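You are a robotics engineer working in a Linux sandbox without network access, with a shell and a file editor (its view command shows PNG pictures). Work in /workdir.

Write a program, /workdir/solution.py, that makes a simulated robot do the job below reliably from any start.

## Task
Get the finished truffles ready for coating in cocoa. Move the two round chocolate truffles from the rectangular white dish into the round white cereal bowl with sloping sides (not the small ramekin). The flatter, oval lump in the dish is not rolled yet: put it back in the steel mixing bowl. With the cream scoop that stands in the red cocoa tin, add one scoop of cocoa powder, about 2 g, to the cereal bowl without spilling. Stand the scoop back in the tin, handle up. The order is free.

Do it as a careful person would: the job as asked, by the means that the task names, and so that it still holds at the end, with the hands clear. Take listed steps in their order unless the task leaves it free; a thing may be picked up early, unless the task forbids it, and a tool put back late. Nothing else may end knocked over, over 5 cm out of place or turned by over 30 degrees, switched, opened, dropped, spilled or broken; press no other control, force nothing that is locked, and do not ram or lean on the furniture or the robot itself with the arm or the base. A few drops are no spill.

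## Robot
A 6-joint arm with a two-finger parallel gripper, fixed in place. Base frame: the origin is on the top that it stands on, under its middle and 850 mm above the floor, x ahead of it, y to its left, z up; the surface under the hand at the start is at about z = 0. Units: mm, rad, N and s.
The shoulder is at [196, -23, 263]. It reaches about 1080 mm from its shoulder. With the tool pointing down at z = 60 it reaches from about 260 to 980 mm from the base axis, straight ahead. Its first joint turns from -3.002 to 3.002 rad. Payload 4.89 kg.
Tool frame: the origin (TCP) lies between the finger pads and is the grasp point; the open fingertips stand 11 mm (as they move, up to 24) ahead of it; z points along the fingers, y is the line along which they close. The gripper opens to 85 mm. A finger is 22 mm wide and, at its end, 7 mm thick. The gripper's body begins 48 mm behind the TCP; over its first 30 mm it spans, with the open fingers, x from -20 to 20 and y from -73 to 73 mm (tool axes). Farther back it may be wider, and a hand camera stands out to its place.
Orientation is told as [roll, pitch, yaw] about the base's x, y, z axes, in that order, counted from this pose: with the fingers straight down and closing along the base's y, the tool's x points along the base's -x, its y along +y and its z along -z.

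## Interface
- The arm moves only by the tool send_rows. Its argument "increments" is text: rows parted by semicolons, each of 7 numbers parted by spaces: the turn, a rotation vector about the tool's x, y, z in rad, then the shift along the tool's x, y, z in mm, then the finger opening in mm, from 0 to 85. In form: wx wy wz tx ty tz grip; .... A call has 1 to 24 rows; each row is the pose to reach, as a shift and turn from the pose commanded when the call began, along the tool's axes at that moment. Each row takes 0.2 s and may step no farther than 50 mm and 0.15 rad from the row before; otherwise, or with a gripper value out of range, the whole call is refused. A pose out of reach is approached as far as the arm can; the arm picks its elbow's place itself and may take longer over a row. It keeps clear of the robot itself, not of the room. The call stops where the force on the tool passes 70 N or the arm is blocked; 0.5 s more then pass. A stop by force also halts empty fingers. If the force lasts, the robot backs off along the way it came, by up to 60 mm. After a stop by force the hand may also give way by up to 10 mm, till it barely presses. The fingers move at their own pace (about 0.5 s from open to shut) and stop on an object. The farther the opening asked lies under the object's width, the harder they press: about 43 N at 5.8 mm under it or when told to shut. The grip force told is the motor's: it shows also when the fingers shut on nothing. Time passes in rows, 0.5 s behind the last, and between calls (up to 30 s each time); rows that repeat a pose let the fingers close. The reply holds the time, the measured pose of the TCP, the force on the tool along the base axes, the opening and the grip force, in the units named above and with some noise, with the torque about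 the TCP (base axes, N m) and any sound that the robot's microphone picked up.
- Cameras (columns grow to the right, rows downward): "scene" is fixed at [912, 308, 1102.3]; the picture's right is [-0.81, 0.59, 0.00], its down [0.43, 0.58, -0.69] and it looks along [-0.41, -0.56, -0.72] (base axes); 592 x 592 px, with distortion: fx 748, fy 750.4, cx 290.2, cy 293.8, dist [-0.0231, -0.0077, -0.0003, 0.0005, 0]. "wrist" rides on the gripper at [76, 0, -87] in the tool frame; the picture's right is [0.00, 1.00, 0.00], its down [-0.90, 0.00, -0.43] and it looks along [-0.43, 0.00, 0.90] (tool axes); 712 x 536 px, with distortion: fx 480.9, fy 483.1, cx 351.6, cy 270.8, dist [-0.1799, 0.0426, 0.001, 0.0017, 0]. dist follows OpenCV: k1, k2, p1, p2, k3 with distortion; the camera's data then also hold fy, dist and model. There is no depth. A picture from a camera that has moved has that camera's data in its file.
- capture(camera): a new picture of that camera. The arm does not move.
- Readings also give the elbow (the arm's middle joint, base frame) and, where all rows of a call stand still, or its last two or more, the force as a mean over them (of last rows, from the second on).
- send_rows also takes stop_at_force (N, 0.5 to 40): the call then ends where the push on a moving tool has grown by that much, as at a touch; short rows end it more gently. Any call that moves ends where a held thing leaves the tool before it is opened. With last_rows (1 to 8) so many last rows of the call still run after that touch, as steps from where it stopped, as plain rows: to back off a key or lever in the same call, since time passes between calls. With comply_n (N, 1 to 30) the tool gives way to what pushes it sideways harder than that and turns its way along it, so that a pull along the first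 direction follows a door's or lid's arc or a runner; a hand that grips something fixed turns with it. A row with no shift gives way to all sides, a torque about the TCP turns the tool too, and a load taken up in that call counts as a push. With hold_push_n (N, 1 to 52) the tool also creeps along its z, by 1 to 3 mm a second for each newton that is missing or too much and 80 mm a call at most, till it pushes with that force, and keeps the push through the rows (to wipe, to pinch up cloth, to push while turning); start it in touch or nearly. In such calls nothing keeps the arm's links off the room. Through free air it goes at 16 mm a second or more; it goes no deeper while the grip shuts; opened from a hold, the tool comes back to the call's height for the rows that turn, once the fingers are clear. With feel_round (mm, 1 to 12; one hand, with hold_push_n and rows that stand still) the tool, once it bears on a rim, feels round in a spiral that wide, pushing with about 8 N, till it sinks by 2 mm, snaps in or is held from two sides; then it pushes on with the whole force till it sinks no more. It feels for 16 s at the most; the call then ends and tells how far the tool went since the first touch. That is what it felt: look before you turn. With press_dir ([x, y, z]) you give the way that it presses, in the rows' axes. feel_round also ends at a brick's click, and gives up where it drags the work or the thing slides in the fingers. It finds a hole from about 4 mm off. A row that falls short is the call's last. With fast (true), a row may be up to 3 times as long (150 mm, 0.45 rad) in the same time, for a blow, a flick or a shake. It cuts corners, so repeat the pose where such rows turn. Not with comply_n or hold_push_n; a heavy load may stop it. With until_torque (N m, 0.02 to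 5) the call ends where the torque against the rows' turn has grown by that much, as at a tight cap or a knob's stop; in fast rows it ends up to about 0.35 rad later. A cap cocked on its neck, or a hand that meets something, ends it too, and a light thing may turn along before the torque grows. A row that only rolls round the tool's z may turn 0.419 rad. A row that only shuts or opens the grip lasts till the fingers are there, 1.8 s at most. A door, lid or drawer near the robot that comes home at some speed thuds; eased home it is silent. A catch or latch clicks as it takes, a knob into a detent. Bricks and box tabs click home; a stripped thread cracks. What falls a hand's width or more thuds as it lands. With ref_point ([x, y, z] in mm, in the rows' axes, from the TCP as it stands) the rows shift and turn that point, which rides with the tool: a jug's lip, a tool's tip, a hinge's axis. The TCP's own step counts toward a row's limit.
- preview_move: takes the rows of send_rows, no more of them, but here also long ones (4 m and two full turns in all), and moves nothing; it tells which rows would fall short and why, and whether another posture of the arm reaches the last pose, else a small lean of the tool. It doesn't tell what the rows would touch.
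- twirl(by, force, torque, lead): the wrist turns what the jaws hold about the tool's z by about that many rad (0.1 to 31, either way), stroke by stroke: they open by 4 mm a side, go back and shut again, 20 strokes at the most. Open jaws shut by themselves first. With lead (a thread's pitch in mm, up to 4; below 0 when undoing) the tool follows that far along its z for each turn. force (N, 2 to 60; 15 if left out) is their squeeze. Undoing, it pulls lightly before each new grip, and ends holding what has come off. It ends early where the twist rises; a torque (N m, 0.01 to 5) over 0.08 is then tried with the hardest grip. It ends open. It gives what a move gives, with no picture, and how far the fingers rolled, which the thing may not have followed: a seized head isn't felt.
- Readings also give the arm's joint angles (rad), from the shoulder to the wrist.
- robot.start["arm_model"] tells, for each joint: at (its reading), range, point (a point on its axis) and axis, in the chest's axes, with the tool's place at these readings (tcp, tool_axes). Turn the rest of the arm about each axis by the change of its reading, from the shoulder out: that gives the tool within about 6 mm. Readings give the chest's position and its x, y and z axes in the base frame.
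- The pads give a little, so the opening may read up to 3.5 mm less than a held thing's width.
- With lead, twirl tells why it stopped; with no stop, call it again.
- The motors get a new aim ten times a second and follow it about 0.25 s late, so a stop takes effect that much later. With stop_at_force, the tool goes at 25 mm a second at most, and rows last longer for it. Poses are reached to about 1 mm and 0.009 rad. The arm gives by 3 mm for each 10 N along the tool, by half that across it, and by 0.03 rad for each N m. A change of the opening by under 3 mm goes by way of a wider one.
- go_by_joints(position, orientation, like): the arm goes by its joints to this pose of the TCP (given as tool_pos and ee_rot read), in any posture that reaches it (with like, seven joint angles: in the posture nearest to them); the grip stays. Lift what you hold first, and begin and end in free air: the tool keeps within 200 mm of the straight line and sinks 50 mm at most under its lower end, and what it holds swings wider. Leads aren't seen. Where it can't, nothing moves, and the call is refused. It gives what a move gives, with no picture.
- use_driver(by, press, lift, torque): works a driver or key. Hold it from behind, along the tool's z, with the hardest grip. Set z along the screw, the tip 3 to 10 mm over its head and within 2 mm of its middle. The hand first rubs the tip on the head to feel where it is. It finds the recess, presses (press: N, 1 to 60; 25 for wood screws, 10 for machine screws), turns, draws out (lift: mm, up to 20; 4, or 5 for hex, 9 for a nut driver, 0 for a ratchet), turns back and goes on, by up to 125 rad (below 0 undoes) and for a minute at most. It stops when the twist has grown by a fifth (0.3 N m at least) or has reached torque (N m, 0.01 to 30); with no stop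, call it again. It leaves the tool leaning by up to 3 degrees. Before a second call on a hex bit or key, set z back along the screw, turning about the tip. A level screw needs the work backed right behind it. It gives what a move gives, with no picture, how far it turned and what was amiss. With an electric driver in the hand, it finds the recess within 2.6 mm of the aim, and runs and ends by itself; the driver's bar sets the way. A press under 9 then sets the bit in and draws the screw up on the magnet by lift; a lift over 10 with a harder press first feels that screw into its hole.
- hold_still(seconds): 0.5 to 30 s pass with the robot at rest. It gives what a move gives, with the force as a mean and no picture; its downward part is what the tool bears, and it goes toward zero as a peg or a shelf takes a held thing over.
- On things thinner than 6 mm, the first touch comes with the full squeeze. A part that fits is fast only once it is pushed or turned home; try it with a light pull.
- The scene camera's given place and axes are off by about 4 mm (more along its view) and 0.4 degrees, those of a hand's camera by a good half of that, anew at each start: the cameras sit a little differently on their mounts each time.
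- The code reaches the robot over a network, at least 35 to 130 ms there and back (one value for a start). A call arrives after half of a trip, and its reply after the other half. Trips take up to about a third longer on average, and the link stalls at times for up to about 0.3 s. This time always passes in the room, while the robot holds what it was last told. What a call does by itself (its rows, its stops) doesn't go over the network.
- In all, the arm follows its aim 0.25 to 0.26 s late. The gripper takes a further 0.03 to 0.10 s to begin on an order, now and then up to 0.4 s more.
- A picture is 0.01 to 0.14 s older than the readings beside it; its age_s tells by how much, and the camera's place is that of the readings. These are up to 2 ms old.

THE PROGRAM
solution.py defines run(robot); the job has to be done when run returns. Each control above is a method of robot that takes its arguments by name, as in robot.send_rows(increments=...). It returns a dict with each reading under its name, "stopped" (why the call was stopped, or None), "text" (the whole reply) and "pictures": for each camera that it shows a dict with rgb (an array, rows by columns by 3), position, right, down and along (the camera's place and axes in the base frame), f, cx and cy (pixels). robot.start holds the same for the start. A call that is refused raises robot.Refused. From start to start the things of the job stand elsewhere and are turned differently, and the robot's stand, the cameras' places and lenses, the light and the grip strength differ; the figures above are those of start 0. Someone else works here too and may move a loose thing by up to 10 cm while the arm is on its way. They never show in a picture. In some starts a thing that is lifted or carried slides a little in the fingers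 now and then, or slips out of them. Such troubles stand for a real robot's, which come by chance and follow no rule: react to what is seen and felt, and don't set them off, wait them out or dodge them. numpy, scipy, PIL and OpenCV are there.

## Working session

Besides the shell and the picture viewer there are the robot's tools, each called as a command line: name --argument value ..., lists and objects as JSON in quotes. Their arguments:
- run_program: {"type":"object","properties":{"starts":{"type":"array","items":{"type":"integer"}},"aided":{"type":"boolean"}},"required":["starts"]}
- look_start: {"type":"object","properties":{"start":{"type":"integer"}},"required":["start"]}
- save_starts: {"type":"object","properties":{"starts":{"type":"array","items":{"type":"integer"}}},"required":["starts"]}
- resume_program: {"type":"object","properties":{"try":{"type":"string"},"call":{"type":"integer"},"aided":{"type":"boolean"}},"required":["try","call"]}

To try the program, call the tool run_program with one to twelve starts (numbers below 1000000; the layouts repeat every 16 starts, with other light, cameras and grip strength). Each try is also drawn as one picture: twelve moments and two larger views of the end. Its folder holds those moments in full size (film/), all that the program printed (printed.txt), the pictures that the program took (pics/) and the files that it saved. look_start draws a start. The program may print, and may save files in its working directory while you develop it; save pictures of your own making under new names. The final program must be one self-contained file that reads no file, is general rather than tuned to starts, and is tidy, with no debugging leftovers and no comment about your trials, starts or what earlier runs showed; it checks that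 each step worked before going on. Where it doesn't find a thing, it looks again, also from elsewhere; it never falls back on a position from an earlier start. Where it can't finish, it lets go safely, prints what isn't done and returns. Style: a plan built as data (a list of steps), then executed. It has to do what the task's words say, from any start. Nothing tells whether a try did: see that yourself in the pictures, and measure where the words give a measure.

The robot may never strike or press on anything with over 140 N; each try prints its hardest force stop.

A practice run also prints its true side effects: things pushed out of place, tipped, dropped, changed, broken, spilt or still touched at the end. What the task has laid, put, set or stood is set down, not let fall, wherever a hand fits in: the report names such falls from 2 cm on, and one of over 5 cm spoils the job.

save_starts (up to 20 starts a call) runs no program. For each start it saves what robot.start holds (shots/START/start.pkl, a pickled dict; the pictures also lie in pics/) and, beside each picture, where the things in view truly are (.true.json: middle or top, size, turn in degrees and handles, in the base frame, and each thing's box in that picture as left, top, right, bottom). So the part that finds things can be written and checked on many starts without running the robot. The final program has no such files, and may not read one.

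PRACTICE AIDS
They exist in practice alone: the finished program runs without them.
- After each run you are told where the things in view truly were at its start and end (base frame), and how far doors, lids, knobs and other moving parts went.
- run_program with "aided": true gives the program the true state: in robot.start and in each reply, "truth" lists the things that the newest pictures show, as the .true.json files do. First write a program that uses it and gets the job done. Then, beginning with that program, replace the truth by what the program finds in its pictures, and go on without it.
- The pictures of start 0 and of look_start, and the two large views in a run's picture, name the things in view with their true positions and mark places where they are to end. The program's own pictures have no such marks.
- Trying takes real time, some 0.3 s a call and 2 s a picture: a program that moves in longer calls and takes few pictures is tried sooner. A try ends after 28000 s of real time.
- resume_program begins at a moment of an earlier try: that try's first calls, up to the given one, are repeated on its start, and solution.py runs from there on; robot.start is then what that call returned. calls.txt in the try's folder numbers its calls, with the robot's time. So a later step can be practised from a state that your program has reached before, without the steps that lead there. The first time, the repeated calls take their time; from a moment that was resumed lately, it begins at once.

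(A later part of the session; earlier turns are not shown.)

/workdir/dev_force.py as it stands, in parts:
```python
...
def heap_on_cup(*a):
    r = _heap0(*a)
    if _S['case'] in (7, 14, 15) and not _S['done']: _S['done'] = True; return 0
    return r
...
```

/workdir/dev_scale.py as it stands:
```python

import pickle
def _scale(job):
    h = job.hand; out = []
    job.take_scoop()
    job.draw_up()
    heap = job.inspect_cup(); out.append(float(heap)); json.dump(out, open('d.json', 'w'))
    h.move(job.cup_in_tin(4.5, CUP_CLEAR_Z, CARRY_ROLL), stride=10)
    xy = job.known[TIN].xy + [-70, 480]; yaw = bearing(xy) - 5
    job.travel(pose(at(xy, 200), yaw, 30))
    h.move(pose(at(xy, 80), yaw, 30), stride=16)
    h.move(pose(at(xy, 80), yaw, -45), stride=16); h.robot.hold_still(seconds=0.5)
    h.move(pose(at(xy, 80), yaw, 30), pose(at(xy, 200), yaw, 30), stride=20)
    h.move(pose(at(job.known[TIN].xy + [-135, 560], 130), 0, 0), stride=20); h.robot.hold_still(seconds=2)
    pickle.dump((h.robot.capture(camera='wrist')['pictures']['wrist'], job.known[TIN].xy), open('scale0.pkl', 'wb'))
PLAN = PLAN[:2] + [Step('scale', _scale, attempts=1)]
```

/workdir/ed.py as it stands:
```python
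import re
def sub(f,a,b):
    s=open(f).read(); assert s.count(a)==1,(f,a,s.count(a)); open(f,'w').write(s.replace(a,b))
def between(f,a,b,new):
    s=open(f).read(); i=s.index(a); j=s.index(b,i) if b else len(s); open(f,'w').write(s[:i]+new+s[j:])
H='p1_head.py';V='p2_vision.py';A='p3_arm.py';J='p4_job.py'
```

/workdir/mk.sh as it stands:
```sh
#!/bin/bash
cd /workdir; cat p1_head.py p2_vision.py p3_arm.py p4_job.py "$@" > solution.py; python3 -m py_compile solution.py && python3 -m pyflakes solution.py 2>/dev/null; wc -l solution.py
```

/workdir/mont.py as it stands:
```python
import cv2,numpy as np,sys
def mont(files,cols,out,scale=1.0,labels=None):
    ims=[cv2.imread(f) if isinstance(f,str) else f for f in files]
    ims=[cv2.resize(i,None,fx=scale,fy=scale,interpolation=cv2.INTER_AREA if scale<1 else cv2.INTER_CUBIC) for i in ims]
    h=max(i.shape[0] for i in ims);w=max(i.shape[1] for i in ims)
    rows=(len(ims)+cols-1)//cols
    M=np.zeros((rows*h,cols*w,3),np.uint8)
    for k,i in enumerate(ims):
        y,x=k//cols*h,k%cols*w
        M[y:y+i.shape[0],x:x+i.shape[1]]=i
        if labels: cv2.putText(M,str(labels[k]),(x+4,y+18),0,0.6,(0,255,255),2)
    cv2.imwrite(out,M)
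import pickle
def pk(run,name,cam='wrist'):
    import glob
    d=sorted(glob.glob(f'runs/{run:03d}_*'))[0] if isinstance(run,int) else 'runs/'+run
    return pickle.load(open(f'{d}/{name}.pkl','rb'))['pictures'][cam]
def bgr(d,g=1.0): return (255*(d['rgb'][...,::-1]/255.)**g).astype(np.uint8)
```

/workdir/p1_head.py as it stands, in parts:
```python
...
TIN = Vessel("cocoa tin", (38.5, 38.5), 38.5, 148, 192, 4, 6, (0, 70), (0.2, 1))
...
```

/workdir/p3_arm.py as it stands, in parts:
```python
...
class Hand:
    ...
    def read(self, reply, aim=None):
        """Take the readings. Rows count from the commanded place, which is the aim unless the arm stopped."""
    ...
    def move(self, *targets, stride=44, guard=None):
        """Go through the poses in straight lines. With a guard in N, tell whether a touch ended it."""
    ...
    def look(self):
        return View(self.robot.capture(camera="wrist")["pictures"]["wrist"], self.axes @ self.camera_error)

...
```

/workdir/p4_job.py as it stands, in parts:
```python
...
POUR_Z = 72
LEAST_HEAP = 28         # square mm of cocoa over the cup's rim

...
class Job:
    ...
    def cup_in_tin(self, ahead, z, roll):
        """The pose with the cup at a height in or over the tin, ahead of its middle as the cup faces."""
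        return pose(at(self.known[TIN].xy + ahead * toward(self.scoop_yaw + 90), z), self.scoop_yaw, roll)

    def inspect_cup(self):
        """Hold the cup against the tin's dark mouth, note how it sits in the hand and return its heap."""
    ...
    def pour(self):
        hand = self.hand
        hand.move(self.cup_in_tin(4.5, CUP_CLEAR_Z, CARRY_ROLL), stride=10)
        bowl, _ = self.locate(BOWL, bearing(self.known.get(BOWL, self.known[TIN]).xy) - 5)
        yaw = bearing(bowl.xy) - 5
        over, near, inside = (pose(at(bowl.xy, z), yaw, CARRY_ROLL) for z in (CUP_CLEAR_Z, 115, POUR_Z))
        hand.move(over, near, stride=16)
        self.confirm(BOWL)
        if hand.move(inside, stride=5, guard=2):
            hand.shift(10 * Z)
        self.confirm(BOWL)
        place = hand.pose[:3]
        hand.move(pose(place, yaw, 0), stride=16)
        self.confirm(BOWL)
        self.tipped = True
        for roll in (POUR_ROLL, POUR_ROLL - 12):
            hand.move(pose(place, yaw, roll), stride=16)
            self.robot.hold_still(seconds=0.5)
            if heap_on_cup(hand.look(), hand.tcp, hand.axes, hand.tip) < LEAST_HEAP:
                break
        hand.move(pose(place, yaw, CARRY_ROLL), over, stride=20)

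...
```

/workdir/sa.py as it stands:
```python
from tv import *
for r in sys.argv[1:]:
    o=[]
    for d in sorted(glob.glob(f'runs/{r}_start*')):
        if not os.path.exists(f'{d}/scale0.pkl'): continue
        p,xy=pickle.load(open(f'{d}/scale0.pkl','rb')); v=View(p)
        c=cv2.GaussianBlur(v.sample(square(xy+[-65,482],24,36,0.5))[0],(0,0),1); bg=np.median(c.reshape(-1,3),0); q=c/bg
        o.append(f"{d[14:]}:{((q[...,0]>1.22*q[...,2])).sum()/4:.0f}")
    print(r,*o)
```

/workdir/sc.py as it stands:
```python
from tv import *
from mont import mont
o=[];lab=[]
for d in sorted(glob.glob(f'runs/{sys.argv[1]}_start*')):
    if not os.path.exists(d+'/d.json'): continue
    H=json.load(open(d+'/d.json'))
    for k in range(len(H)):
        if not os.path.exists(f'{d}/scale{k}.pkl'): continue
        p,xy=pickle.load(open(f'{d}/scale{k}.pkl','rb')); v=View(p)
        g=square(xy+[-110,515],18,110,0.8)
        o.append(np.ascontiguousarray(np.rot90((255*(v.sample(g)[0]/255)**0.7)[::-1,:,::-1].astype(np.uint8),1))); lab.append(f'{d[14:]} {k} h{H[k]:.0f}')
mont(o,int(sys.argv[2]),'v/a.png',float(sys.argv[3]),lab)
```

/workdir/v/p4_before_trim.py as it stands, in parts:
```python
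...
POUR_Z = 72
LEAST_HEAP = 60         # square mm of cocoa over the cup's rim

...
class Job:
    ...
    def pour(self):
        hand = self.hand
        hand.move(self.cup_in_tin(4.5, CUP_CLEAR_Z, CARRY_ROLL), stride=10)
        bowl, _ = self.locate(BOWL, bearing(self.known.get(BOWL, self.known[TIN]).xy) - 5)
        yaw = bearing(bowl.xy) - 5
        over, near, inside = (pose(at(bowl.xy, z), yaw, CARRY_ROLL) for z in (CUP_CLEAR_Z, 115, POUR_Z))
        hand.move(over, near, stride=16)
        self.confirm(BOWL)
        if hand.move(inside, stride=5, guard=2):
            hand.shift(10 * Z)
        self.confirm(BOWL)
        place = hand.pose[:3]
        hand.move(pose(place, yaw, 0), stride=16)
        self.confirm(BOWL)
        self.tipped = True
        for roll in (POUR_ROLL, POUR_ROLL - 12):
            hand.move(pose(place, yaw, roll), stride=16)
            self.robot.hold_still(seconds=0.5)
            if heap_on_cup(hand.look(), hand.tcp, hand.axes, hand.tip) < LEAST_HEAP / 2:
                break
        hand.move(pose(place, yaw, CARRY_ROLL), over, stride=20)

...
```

View /workdir/v/a.png

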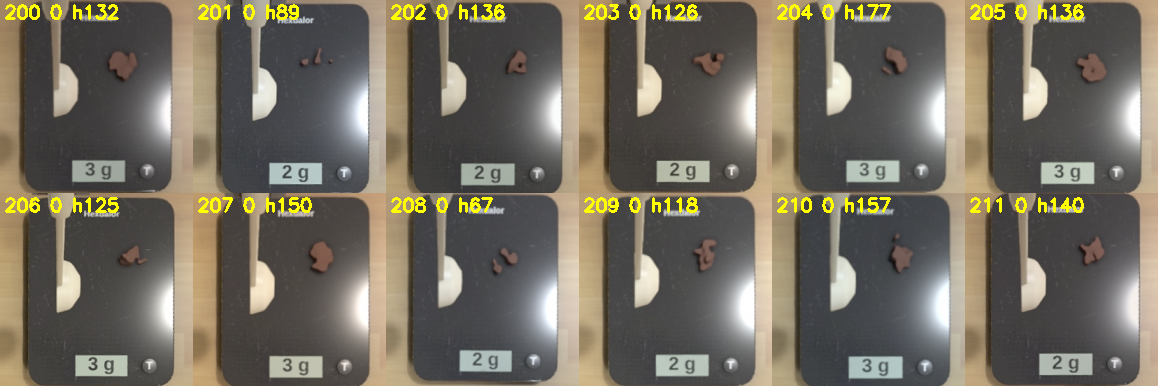

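```bash
cd /workdir && cp p4_job.py v/p4_bottom_rot.py && cp v/p4_before_trim.py p4_job.py && python3 - <<'E'
from ed import *
sub(J,'LEAST_HEAP = 60 ','LEAST_HEAP = 28 ')
sub(J,'< LEAST_HEAP / 2:','< LEAST_HEAP:')
s=open('dev_scale.py').read()
s=s.replace("""    heap = job.inspect_cup(); out.append(float(heap)); json.dump(out, open('d.json', 'w'))
""","""    heap = job.inspect_cup(); ser = [heap]
    for roll in (-10, -14, -17, -20, -22, -24, -26, -28, -30):
        if heap <= 100: break
        h.move(job.cup_in_tin(0, TIN.height + 28, 12), job.cup_in_tin(-2, 125, 5), job.cup_in_tin(-4, 125, roll), stride=12)
        h.robot.hold_still(seconds=1)
        h.move(job.cup_in_tin(-2, 125, 12), job.cup_in_tin(0, TIN.height + 28, 14), stride=12)
        heap = job.inspect_cup(); ser.append(heap)
    out.append(float(heap)); json.dump(out, open('d.json', 'w')); json.dump([round(float(x)) for x in ser], open('ser.json', 'w'))
""")
open('dev_shed.py','w').write(s)
E
./mk.sh dev.py dev_shed.py
```

```text
1168 solution.py
```

run_program --starts '[200,201,202,203,204,205,206,207,208,209,210,211]'

```text
start 200: the program ran to its end; ended at 132 s after 53 calls; force stops 0; side effects: cocoa scoop is still touched; something was spilt; picture: runs/032_start200/film.png
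truly, at the start (base frame, mm): chocolate truffle middle [688.0, -537.0, 20.0]; cereal bowl middle [612.0, -327.0, 34.0], turned -156.0 degrees; chocolate truffle middle [683.0, -587.0, 21.0]; truffle mix lump middle [633.0, -636.0, 16.0]; steel mixing bowl middle [247.0, -613.0, 55.0], turned 6.0 degrees; cream scoop middle [507.0, -150.0, 96.0], turned 180.0 degrees; red cocoa tin middle [530.0, -150.0, 74.0], turned -90.0 degrees; chocolate truffle mix middle [249.0, -610.0, 17.0]; food processor bowl middle [333.0, -261.0, 73.0], turned -155.0 degrees; wooden spatula middle [367.0, -249.0, 85.0], turned 10.0 degrees
truly, at the end (base frame, mm): chocolate truffle middle [688.0, -537.0, 20.0]; cereal bowl middle [612.0, -327.0, 34.0], turned -156.0 degrees; chocolate truffle middle [683.0, -587.0, 21.0]; truffle mix lump middle [633.0, -636.0, 16.0]; steel mixing bowl middle [247.0, -613.0, 55.0], turned 6.0 degrees; cream scoop middle [394.0, 403.0, 205.0], turned -179.0 degrees; red cocoa tin middle [529.0, -150.0, 74.0], turned -90.0 degrees; kitchen scale middle [420.0, 360.0, 9.0], turned -90.0 degrees; kitchen scale tare button middle [334.0, 305.0, 19.0], slid to -0.0 (shut 0.0, open 2.0)
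truly, parts that move: kitchen scale tare button slides from 0 (shut) to 2 (open) mm: -0 at the start, -0 to -0 on the way, -0 at the end
All done.

start 201: the program ran to its end; ended at 127 s after 50 calls; force stops 0; side effects: cocoa scoop is still touched; something was spilt; picture: runs/032_start201/film.png
truly, at the start (base frame, mm): chocolate truffle middle [688.0, -487.0, 20.0]; cereal bowl middle [635.0, -264.0, 34.0], turned -164.0 degrees; chocolate truffle middle [683.0, -537.0, 21.0]; truffle mix lump middle [633.0, -586.0, 16.0]; steel mixing bowl middle [320.0, -583.0, 55.0], turned 89.0 degrees; cream scoop middle [507.0, -100.0, 96.0], turned 180.0 degrees; red cocoa tin middle [530.0, -100.0, 74.0], turned -90.0 degrees; wooden spatula middle [367.0, -199.0, 85.0], turned 10.0 degrees; food processor bowl middle [333.0, -211.0, 73.0], turned -155.0 degrees; chocolate truffle mix middle [317.0, -581.0, 17.0]
truly, at the end (base frame, mm): chocolate truffle middle [688.0, -487.0, 20.0]; cereal bowl middle [635.0, -264.0, 34.0], turned -164.0 degrees; chocolate truffle middle [683.0, -537.0, 21.0]; truffle mix lump middle [633.0, -586.0, 16.0]; steel mixing bowl middle [320.0, -583.0, 55.0], turned 89.0 degrees; cream scoop middle [393.0, 455.0, 205.0], turned -57.0 degrees; red cocoa tin middle [530.0, -100.0, 74.0], turned -90.0 degrees; kitchen scale middle [420.0, 410.0, 9.0], turned -90.0 degrees; kitchen scale tare button middle [334.0, 355.0, 19.0], slid to -0.0 (shut 0.0, open 2.0); ramekin middle [220.0, 210.0, 23.0], turned -90.0 degrees
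truly, parts that move: kitchen scale tare button slides from 0 (shut) to 2 (open) mm: -0 at the start, -0 to -0 on the way, -0 at the end
All done.

start 202: the program ran to its end; ended at 182 s after 75 calls; force stops 0; side effects: cocoa scoop is still touched; picture: runs/032_start202/film.png
truly, at the start (base frame, mm): chocolate truffle middle [688.0, -538.0, 20.0]; cereal bowl middle [615.0, -355.0, 34.0], turned 13.0 degrees; chocolate truffle middle [683.0, -588.0, 21.0]; truffle mix lump middle [633.0, -636.0, 16.0]; steel mixing bowl middle [283.0, -599.0, 55.0], turned 97.0 degrees; cream scoop middle [507.0, -150.0, 96.0], turned 180.0 degrees; red cocoa tin middle [530.0, -150.0, 74.0], turned -90.0 degrees; wooden spatula middle [366.0, -249.0, 85.0], turned 10.0 degrees; food processor bowl middle [333.0, -261.0, 73.0], turned -155.0 degrees; sponge middle [330.0, 0.0, 16.0]
truly, at the end (base frame, mm): chocolate truffle middle [688.0, -538.0, 20.0]; cereal bowl middle [615.0, -355.0, 34.0], turned 13.0 degrees; chocolate truffle middle [683.0, -588.0, 21.0]; truffle mix lump middle [633.0, -636.0, 16.0]; steel mixing bowl middle [283.0, -599.0, 55.0], turned 97.0 degrees; cream scoop middle [395.0, 403.0, 207.0], turned -176.0 degrees; red cocoa tin middle [530.0, -150.0, 74.0], turned -90.0 degrees; kitchen scale middle [420.0, 360.0, 9.0], turned -90.0 degrees; kitchen scale tare button middle [334.0, 305.0, 19.0], slid to -0.0 (shut 0.0, open 2.0)
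truly, parts that move: kitchen scale tare button slides from 0 (shut) to 2 (open) mm: -0 at the start, -0 to -0 on the way, -0 at the end
All done.

start 203: the program ran to its end; ended at 177 s after 73 calls; force stops 0; side effects: cocoa scoop is still touched; something was spilt; picture: runs/032_start203/film.png
truly, at the start (base frame, mm): chocolate truffle middle [688.0, -437.0, 20.0]; cereal bowl middle [667.0, -243.0, 34.0], turned 84.0 degrees; chocolate truffle middle [683.0, -487.0, 21.0]; truffle mix lump middle [633.0, -536.0, 16.0]; steel mixing bowl middle [285.0, -509.0, 55.0], turned -75.0 degrees; cream scoop middle [507.0, -50.0, 96.0], turned 180.0 degrees; red cocoa tin middle [530.0, -50.0, 74.0], turned -90.0 degrees; cocoa tin top [530.0, -50.0, 4.0], turned -90.0 degrees; wooden spatula middle [367.0, -149.0, 85.0], turned 10.0 degrees; food processor bowl middle [333.0, -161.0, 73.0], turned -155.0 degrees
truly, at the end (base frame, mm): chocolate truffle middle [688.0, -437.0, 20.0]; cereal bowl middle [667.0, -243.0, 34.0], turned 84.0 degrees; chocolate truffle middle [683.0, -487.0, 21.0]; truffle mix lump middle [633.0, -536.0, 16.0]; steel mixing bowl middle [285.0, -509.0, 55.0], turned -75.0 degrees; cream scoop middle [400.0, 502.0, 207.0], turned -4.0 degrees; red cocoa tin middle [530.0, -50.0, 74.0], turned -90.0 degrees; kitchen scale middle [420.0, 460.0, 9.0], turned -90.0 degrees; kitchen scale tare button middle [334.0, 405.0, 19.0], slid to -0.0 (shut 0.0, open 2.0)
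truly, parts that move: kitchen scale tare button slides from 0 (shut) to 2 (open) mm: -0 at the start, -0 to -0 on the way, -0 at the end
All done.

start 204: the program ran to its end; ended at 149 s after 60 calls; force stops 0; side effects: cocoa scoop is still touched; something was spilt; picture: runs/032_start204/film.png
truly, at the start (base frame, mm): chocolate truffle middle [688.0, -487.0, 20.0]; cereal bowl middle [587.0, -306.0, 34.0], turned -104.0 degrees; chocolate truffle middle [683.0, -537.0, 21.0]; truffle mix lump middle [633.0, -586.0, 16.0]; steel mixing bowl middle [298.0, -585.0, 55.0], turned -70.0 degrees; cream scoop middle [507.0, -100.0, 96.0], turned 180.0 degrees; red cocoa tin middle [530.0, -100.0, 74.0], turned -90.0 degrees; cocoa tin top [530.0, -100.0, 4.0], turned -90.0 degrees; wooden spatula middle [367.0, -199.0, 85.0], turned 10.0 degrees; sponge middle [330.0, 50.0, 16.0]; food processor bowl middle [333.0, -211.0, 73.0], turned -155.0 degrees
truly, at the end (base frame, mm): chocolate truffle middle [688.0, -487.0, 20.0]; cereal bowl middle [587.0, -306.0, 34.0], turned -104.0 degrees; chocolate truffle middle [683.0, -537.0, 21.0]; truffle mix lump middle [633.0, -586.0, 16.0]; steel mixing bowl middle [298.0, -585.0, 55.0], turned -70.0 degrees; cream scoop middle [397.0, 454.0, 205.0], turned -10.0 degrees; red cocoa tin middle [530.0, -100.0, 74.0], turned -90.0 degrees; kitchen scale middle [420.0, 410.0, 9.0], turned -90.0 degrees; kitchen scale tare button middle [334.0, 355.0, 19.0], slid to -0.0 (shut 0.0, open 2.0); ramekin middle [220.0, 210.0, 23.0], turned -90.0 degrees
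truly, parts that move: kitchen scale tare button slides from 0 (shut) to 2 (open) mm: -0 at the start, -0 to -0 on the way, -0 at the end
All done.

start 205: the program ran to its end; ended at 185 s after 75 calls; force stops 0; side effects: cocoa scoop is still touched; something was spilt; picture: runs/032_start205/film.png
truly, at the start (base frame, mm): chocolate truffle middle [688.0, -488.0, 20.0]; cereal bowl middle [597.0, -264.0, 34.0], turned 133.0 degrees; chocolate truffle middle [683.0, -538.0, 21.0]; truffle mix lump middle [633.0, -586.0, 16.0]; steel mixing bowl middle [313.0, -552.0, 55.0], turned -67.0 degrees; cream scoop middle [507.0, -100.0, 96.0], turned 180.0 degrees; red cocoa tin middle [530.0, -100.0, 74.0], turned -90.0 degrees; cocoa tin top [530.0, -100.0, 4.0], turned -90.0 degrees; wooden spatula middle [366.0, -199.0, 85.0], turned 10.0 degrees
truly, at the end (base frame, mm): chocolate truffle middle [688.0, -488.0, 20.0]; cereal bowl middle [597.0, -264.0, 34.0], turned 133.0 degrees; chocolate truffle middle [683.0, -538.0, 21.0]; truffle mix lump middle [633.0, -586.0, 16.0]; steel mixing bowl middle [313.0, -552.0, 55.0], turned -67.0 degrees; cream scoop middle [393.0, 453.0, 204.0], turned 158.0 degrees; red cocoa tin middle [530.0, -100.0, 74.0], turned -90.0 degrees; kitchen scale middle [420.0, 410.0, 9.0], turned -90.0 degrees; kitchen scale tare button middle [334.0, 355.0, 19.0], slid to -0.0 (shut 0.0, open 2.0)
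truly, parts that move: kitchen scale tare button slides from 0 (shut) to 2 (open) mm: -0 at the start, -0 to -0 on the way, -0 at the end
All done.

start 206: the program ran to its end; ended at 156 s after 63 calls; force stops 0; side effects: cocoa scoop is still touched; picture: runs/032_start206/film.png
truly, at the start (base frame, mm): chocolate truffle middle [688.0, -487.0, 20.0]; cereal bowl middle [571.0, -263.0, 34.0], turned 99.0 degrees; chocolate truffle middle [683.0, -537.0, 21.0]; truffle mix lump middle [633.0, -586.0, 16.0]; steel mixing bowl middle [316.0, -599.0, 55.0], turned -101.0 degrees; cream scoop middle [507.0, -100.0, 96.0], turned 180.0 degrees; red cocoa tin middle [530.0, -100.0, 74.0], turned -90.0 degrees; wooden spatula middle [367.0, -199.0, 85.0], turned 10.0 degrees; food processor bowl middle [333.0, -211.0, 73.0], turned -155.0 degrees
truly, at the end (base frame, mm): chocolate truffle middle [688.0, -487.0, 20.0]; cereal bowl middle [571.0, -263.0, 34.0], turned 99.0 degrees; chocolate truffle middle [683.0, -537.0, 21.0]; truffle mix lump middle [633.0, -586.0, 16.0]; steel mixing bowl middle [316.0, -599.0, 55.0], turned -101.0 degrees; cream scoop middle [392.0, 453.0, 206.0], turned -153.0 degrees; red cocoa tin middle [530.0, -100.0, 74.0], turned -90.0 degrees; kitchen scale middle [420.0, 410.0, 9.0], turned -90.0 degrees; kitchen scale tare button middle [334.0, 355.0, 19.0], slid to -0.0 (shut 0.0, open 2.0); lid middle [190.0, 450.0, 59.0], turned -90.0 degrees; food box middle [190.0, 450.0, 30.0], turned -90.0 degrees; ramekin middle [220.0, 210.0, 23.0], turned -90.0 degrees
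truly, parts that move: kitchen scale tare button slides from 0 (shut) to 2 (open) mm: -0 at the start, -0 to -0 on the way, -0 at the end
All done.

start 207: the program ran to its end; ended at 186 s after 75 calls; force stops 0; side effects: cocoa scoop is still touched; something was spilt; picture: runs/032_start207/film.png
truly, at the start (base frame, mm): chocolate truffle middle [688.0, -488.0, 20.0]; cereal bowl middle [647.0, -324.0, 34.0], turned -80.0 degrees; chocolate truffle middle [683.0, -538.0, 21.0]; truffle mix lump middle [633.0, -586.0, 16.0]; steel mixing bowl middle [165.0, -553.0, 55.0], turned 97.0 degrees; cream scoop middle [507.0, -100.0, 96.0], turned 180.0 degrees; red cocoa tin middle [530.0, -100.0, 74.0], turned -90.0 degrees; cocoa tin top [530.0, -100.0, 4.0], turned -90.0 degrees; chocolate truffle mix middle [162.0, -552.0, 17.0]
truly, at the end (base frame, mm): chocolate truffle middle [688.0, -488.0, 20.0]; cereal bowl middle [647.0, -324.0, 34.0], turned -80.0 degrees; chocolate truffle middle [683.0, -538.0, 21.0]; truffle mix lump middle [633.0, -586.0, 16.0]; steel mixing bowl middle [165.0, -553.0, 55.0], turned 97.0 degrees; cream scoop middle [391.0, 452.0, 206.0], turned 13.0 degrees; red cocoa tin middle [529.0, -100.0, 74.0], turned -90.0 degrees; kitchen scale middle [420.0, 410.0, 9.0], turned -90.0 degrees; kitchen scale tare button middle [334.0, 355.0, 19.0], slid to -0.0 (shut 0.0, open 2.0); ramekin middle [220.0, 210.0, 23.0], turned -90.0 degrees
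truly, parts that move: kitchen scale tare button slides from 0 (shut) to 2 (open) mm: -0 at the start, -0 to -0 on the way, -0 at the end
All done.

start 208: the program ran to its end; ended at 116 s after 45 calls; force stops 0; side effects: cocoa scoop is still touched; something was spilt; picture: runs/032_start208/film.png
truly, at the start (base frame, mm): chocolate truffle middle [688.0, -537.0, 20.0]; cereal bowl middle [636.0, -379.0, 34.0], turned 5.0 degrees; chocolate truffle middle [683.0, -587.0, 21.0]; truffle mix lump middle [633.0, -636.0, 16.0]; steel mixing bowl middle [248.0, -574.0, 55.0], turned 81.0 degrees; cream scoop middle [507.0, -150.0, 96.0], turned 180.0 degrees; red cocoa tin middle [530.0, -150.0, 74.0], turned -90.0 degrees; sponge middle [330.0, 0.0, 16.0]; wooden spatula middle [367.0, -249.0, 85.0], turned 10.0 degrees
truly, at the end (base frame, mm): chocolate truffle middle [688.0, -537.0, 20.0]; cereal bowl middle [636.0, -379.0, 34.0], turned 5.0 degrees; chocolate truffle middle [683.0, -587.0, 21.0]; truffle mix lump middle [633.0, -636.0, 16.0]; steel mixing bowl middle [248.0, -574.0, 55.0], turned 81.0 degrees; cream scoop middle [397.0, 405.0, 205.0], turned -59.0 degrees; red cocoa tin middle [529.0, -150.0, 74.0], turned -90.0 degrees; kitchen scale middle [420.0, 360.0, 9.0], turned -90.0 degrees; kitchen scale tare button middle [334.0, 305.0, 19.0], slid to -0.0 (shut 0.0, open 2.0); ramekin middle [220.0, 160.0, 23.0], turned -90.0 degrees
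truly, parts that move: kitchen scale tare button slides from 0 (shut) to 2 (open) mm: -0 at the start, -0 to -0 on the way, -0 at the end
All done.

start 209: the program ran to its end; ended at 157 s after 63 calls; force stops 0; side effects: cocoa scoop is still touched; picture: runs/032_start209/film.png
truly, at the start (base frame, mm): chocolate truffle middle [688.0, -537.0, 20.0]; cereal bowl middle [686.0, -288.0, 34.0], turned -8.0 degrees; chocolate truffle middle [683.0, -587.0, 21.0]; truffle mix lump middle [633.0, -636.0, 16.0]; steel mixing bowl middle [280.0, -658.0, 55.0], turned 179.0 degrees; cream scoop middle [507.0, -150.0, 96.0], turned 180.0 degrees; red cocoa tin middle [530.0, -150.0, 74.0], turned -90.0 degrees; wooden spatula middle [367.0, -249.0, 85.0], turned 10.0 degrees; food processor bowl middle [333.0, -261.0, 73.0], turned -155.0 degrees; chocolate truffle mix middle [278.0, -661.0, 17.0]
truly, at the end (base frame, mm): chocolate truffle middle [688.0, -537.0, 20.0]; cereal bowl middle [686.0, -288.0, 34.0], turned -8.0 degrees; chocolate truffle middle [683.0, -587.0, 21.0]; truffle mix lump middle [633.0, -636.0, 16.0]; steel mixing bowl middle [280.0, -658.0, 55.0], turned 179.0 degrees; cream scoop middle [396.0, 403.0, 206.0], turned 16.0 degrees; red cocoa tin middle [530.0, -150.0, 74.0], turned -90.0 degrees; kitchen scale middle [420.0, 360.0, 9.0], turned -90.0 degrees; kitchen scale tare button middle [334.0, 305.0, 19.0], slid to -0.0 (shut 0.0, open 2.0)
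truly, parts that move: kitchen scale tare button slides from 0 (shut) to 2 (open) mm: -0 at the start, -0 to -0 on the way, -0 at the end
All done.

start 210: the program ran to its end; ended at 115 s after 45 calls; force stops 0; side effects: cocoa scoop is still touched; something was spilt; picture: runs/032_start210/film.png
truly, at the start (base frame, mm): chocolate truffle middle [688.0, -488.0, 20.0]; cereal bowl middle [628.0, -304.0, 34.0], turned -97.0 degrees; chocolate truffle middle [683.0, -538.0, 21.0]; truffle mix lump middle [633.0, -586.0, 16.0]; steel mixing bowl middle [151.0, -516.0, 55.0], turned 85.0 degrees; cream scoop middle [507.0, -100.0, 96.0], turned 180.0 degrees; red cocoa tin middle [530.0, -100.0, 74.0], turned -90.0 degrees; wooden spatula middle [366.0, -199.0, 85.0], turned 10.0 degrees; food processor bowl middle [333.0, -211.0, 73.0], turned -155.0 degrees; chocolate truffle mix middle [148.0, -514.0, 17.0]
truly, at the end (base frame, mm): chocolate truffle middle [688.0, -488.0, 20.0]; cereal bowl middle [628.0, -304.0, 34.0], turned -97.0 degrees; chocolate truffle middle [683.0, -538.0, 21.0]; truffle mix lump middle [633.0, -586.0, 16.0]; steel mixing bowl middle [151.0, -516.0, 55.0], turned 85.0 degrees; cream scoop middle [396.0, 455.0, 207.0], turned -90.0 degrees; red cocoa tin middle [530.0, -100.0, 74.0], turned -90.0 degrees; kitchen scale middle [420.0, 410.0, 9.0], turned -90.0 degrees; kitchen scale tare button middle [334.0, 355.0, 19.0], slid to -0.0 (shut 0.0, open 2.0)
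truly, parts that move: kitchen scale tare button slides from 0 (shut) to 2 (open) mm: -0 at the start, -0 to -0 on the way, -0 at the end
All done.

start 211: the program ran to its end; ended at 148 s after 60 calls; force stops 0; side effects: cocoa scoop is still touched; picture: runs/032_start211/film.png
truly, at the start (base frame, mm): chocolate truffle middle [688.0, -537.0, 20.0]; cereal bowl middle [684.0, -234.0, 34.0], turned -177.0 degrees; chocolate truffle middle [683.0, -587.0, 21.0]; truffle mix lump middle [633.0, -636.0, 16.0]; steel mixing bowl middle [342.0, -577.0, 55.0], turned 94.0 degrees; cream scoop middle [507.0, -150.0, 96.0], turned 180.0 degrees; red cocoa tin middle [530.0, -150.0, 74.0], turned -90.0 degrees; wooden spatula middle [367.0, -249.0, 85.0], turned 10.0 degrees; food processor bowl middle [333.0, -261.0, 73.0], turned -155.0 degrees
truly, at the end (base frame, mm): chocolate truffle middle [688.0, -537.0, 20.0]; cereal bowl middle [684.0, -234.0, 34.0], turned -177.0 degrees; chocolate truffle middle [683.0, -587.0, 21.0]; truffle mix lump middle [633.0, -636.0, 16.0]; steel mixing bowl middle [342.0, -577.0, 55.0], turned 94.0 degrees; cream scoop middle [394.0, 404.0, 206.0], turned 176.0 degrees; red cocoa tin middle [530.0, -150.0, 74.0], turned -90.0 degrees; kitchen scale middle [420.0, 360.0, 9.0], turned -90.0 degrees; kitchen scale tare button middle [334.0, 305.0, 19.0], slid to -0.0 (shut 0.0, open 2.0); ramekin middle [220.0, 160.0, 23.0], turned -90.0 degrees
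truly, parts that move: kitchen scale tare button slides from 0 (shut) to 2 (open) mm: -0 at the start, -0 to -0 on the way, -0 at the end
All done.
```

```bash
cd /workdir && python3 sc.py 032 6 0.7; python3 sa.py 032; for d in runs/032_*; do echo $d $(cat $d/ser.json); done
```

```text
032 200:364 201:550 202:0 203:174 204:244 205:236 206:160 207:407 208:470 209:95 210:294 211:80
runs/032_start200 [134, 166, 170, 171, 189, 87]
runs/032_start201 [114, 128, 137, 142, 92]
runs/032_start202 [139, 146, 163, 182, 130, 138, 149, 134, 145, 0]
runs/032_start203 [156, 171, 184, 194, 163, 173, 175, 187, 205, 154]
runs/032_start204 [110, 122, 121, 140, 158, 185, 98]
runs/032_start205 [194, 132, 138, 145, 142, 119, 174, 102, 109, 145]
runs/032_start206 [166, 183, 192, 146, 100, 117, 138, 88]
runs/032_start207 [167, 160, 169, 172, 156, 116, 125, 135, 139, 158]
runs/032_start208 [138, 136, 151, 92]
runs/032_start209 [124, 132, 137, 139, 168, 139, 141, 42]
runs/032_start210 [140, 154, 168, 97]
runs/032_start211 [162, 116, 119, 126, 132, 137, 92]
```

View /workdir/v/a.png

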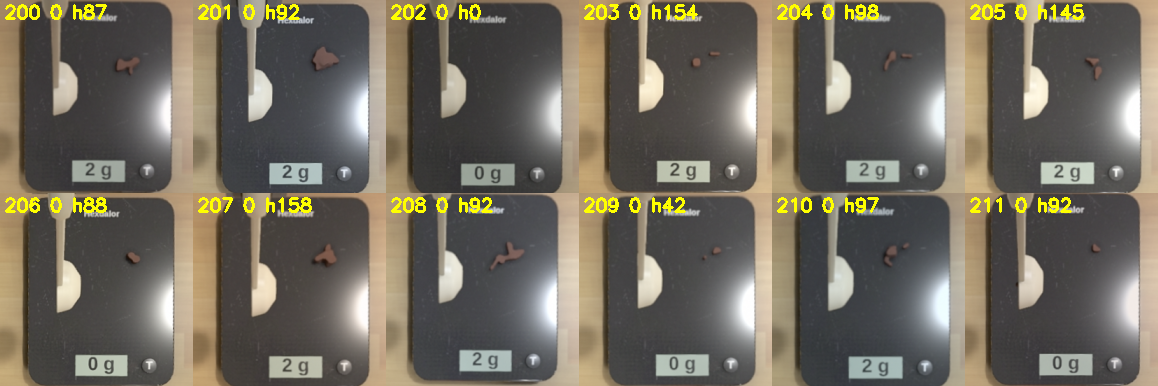

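```bash
cd /workdir && python3 - <<'E'
s=open('dev_scale.py').read()
s=s.replace("""    heap = job.inspect_cup(); out.append(float(heap)); json.dump(out, open('d.json', 'w'))
""","""    heap = job.inspect_cup(); ser = [heap]; most = 0
    h.move(job.cup_in_tin(0, TIN.height + 28, 12), job.cup_in_tin(-3, TIN.height - 5, 5), stride=12)
    for roll in (0, -8, -12, -15, -17, -19, -21, -23, -25):
        h.move(job.cup_in_tin(-3, TIN.height - 5, roll), stride=12)
        h.robot.hold_still(seconds=0.5)
        v = h.look(); now = heap_on_cup(v, h.tcp, h.axes, h.tip); ser.append(now); most = max(most, now)
        if now < most - 20: break
    h.move(job.cup_in_tin(-3, TIN.height - 5, 12), job.cup_in_tin(0, TIN.height + 28, 14), stride=12)
    heap = job.inspect_cup(); ser.append(heap)
    out.append(float(heap)); json.dump(out, open('d.json', 'w')); json.dump([round(float(x)) for x in ser], open('ser.json', 'w'))
""")
open('dev_shed.py','w').write(s)
E
./mk.sh dev.py dev_shed.py
```

```text
1170 solution.py
```

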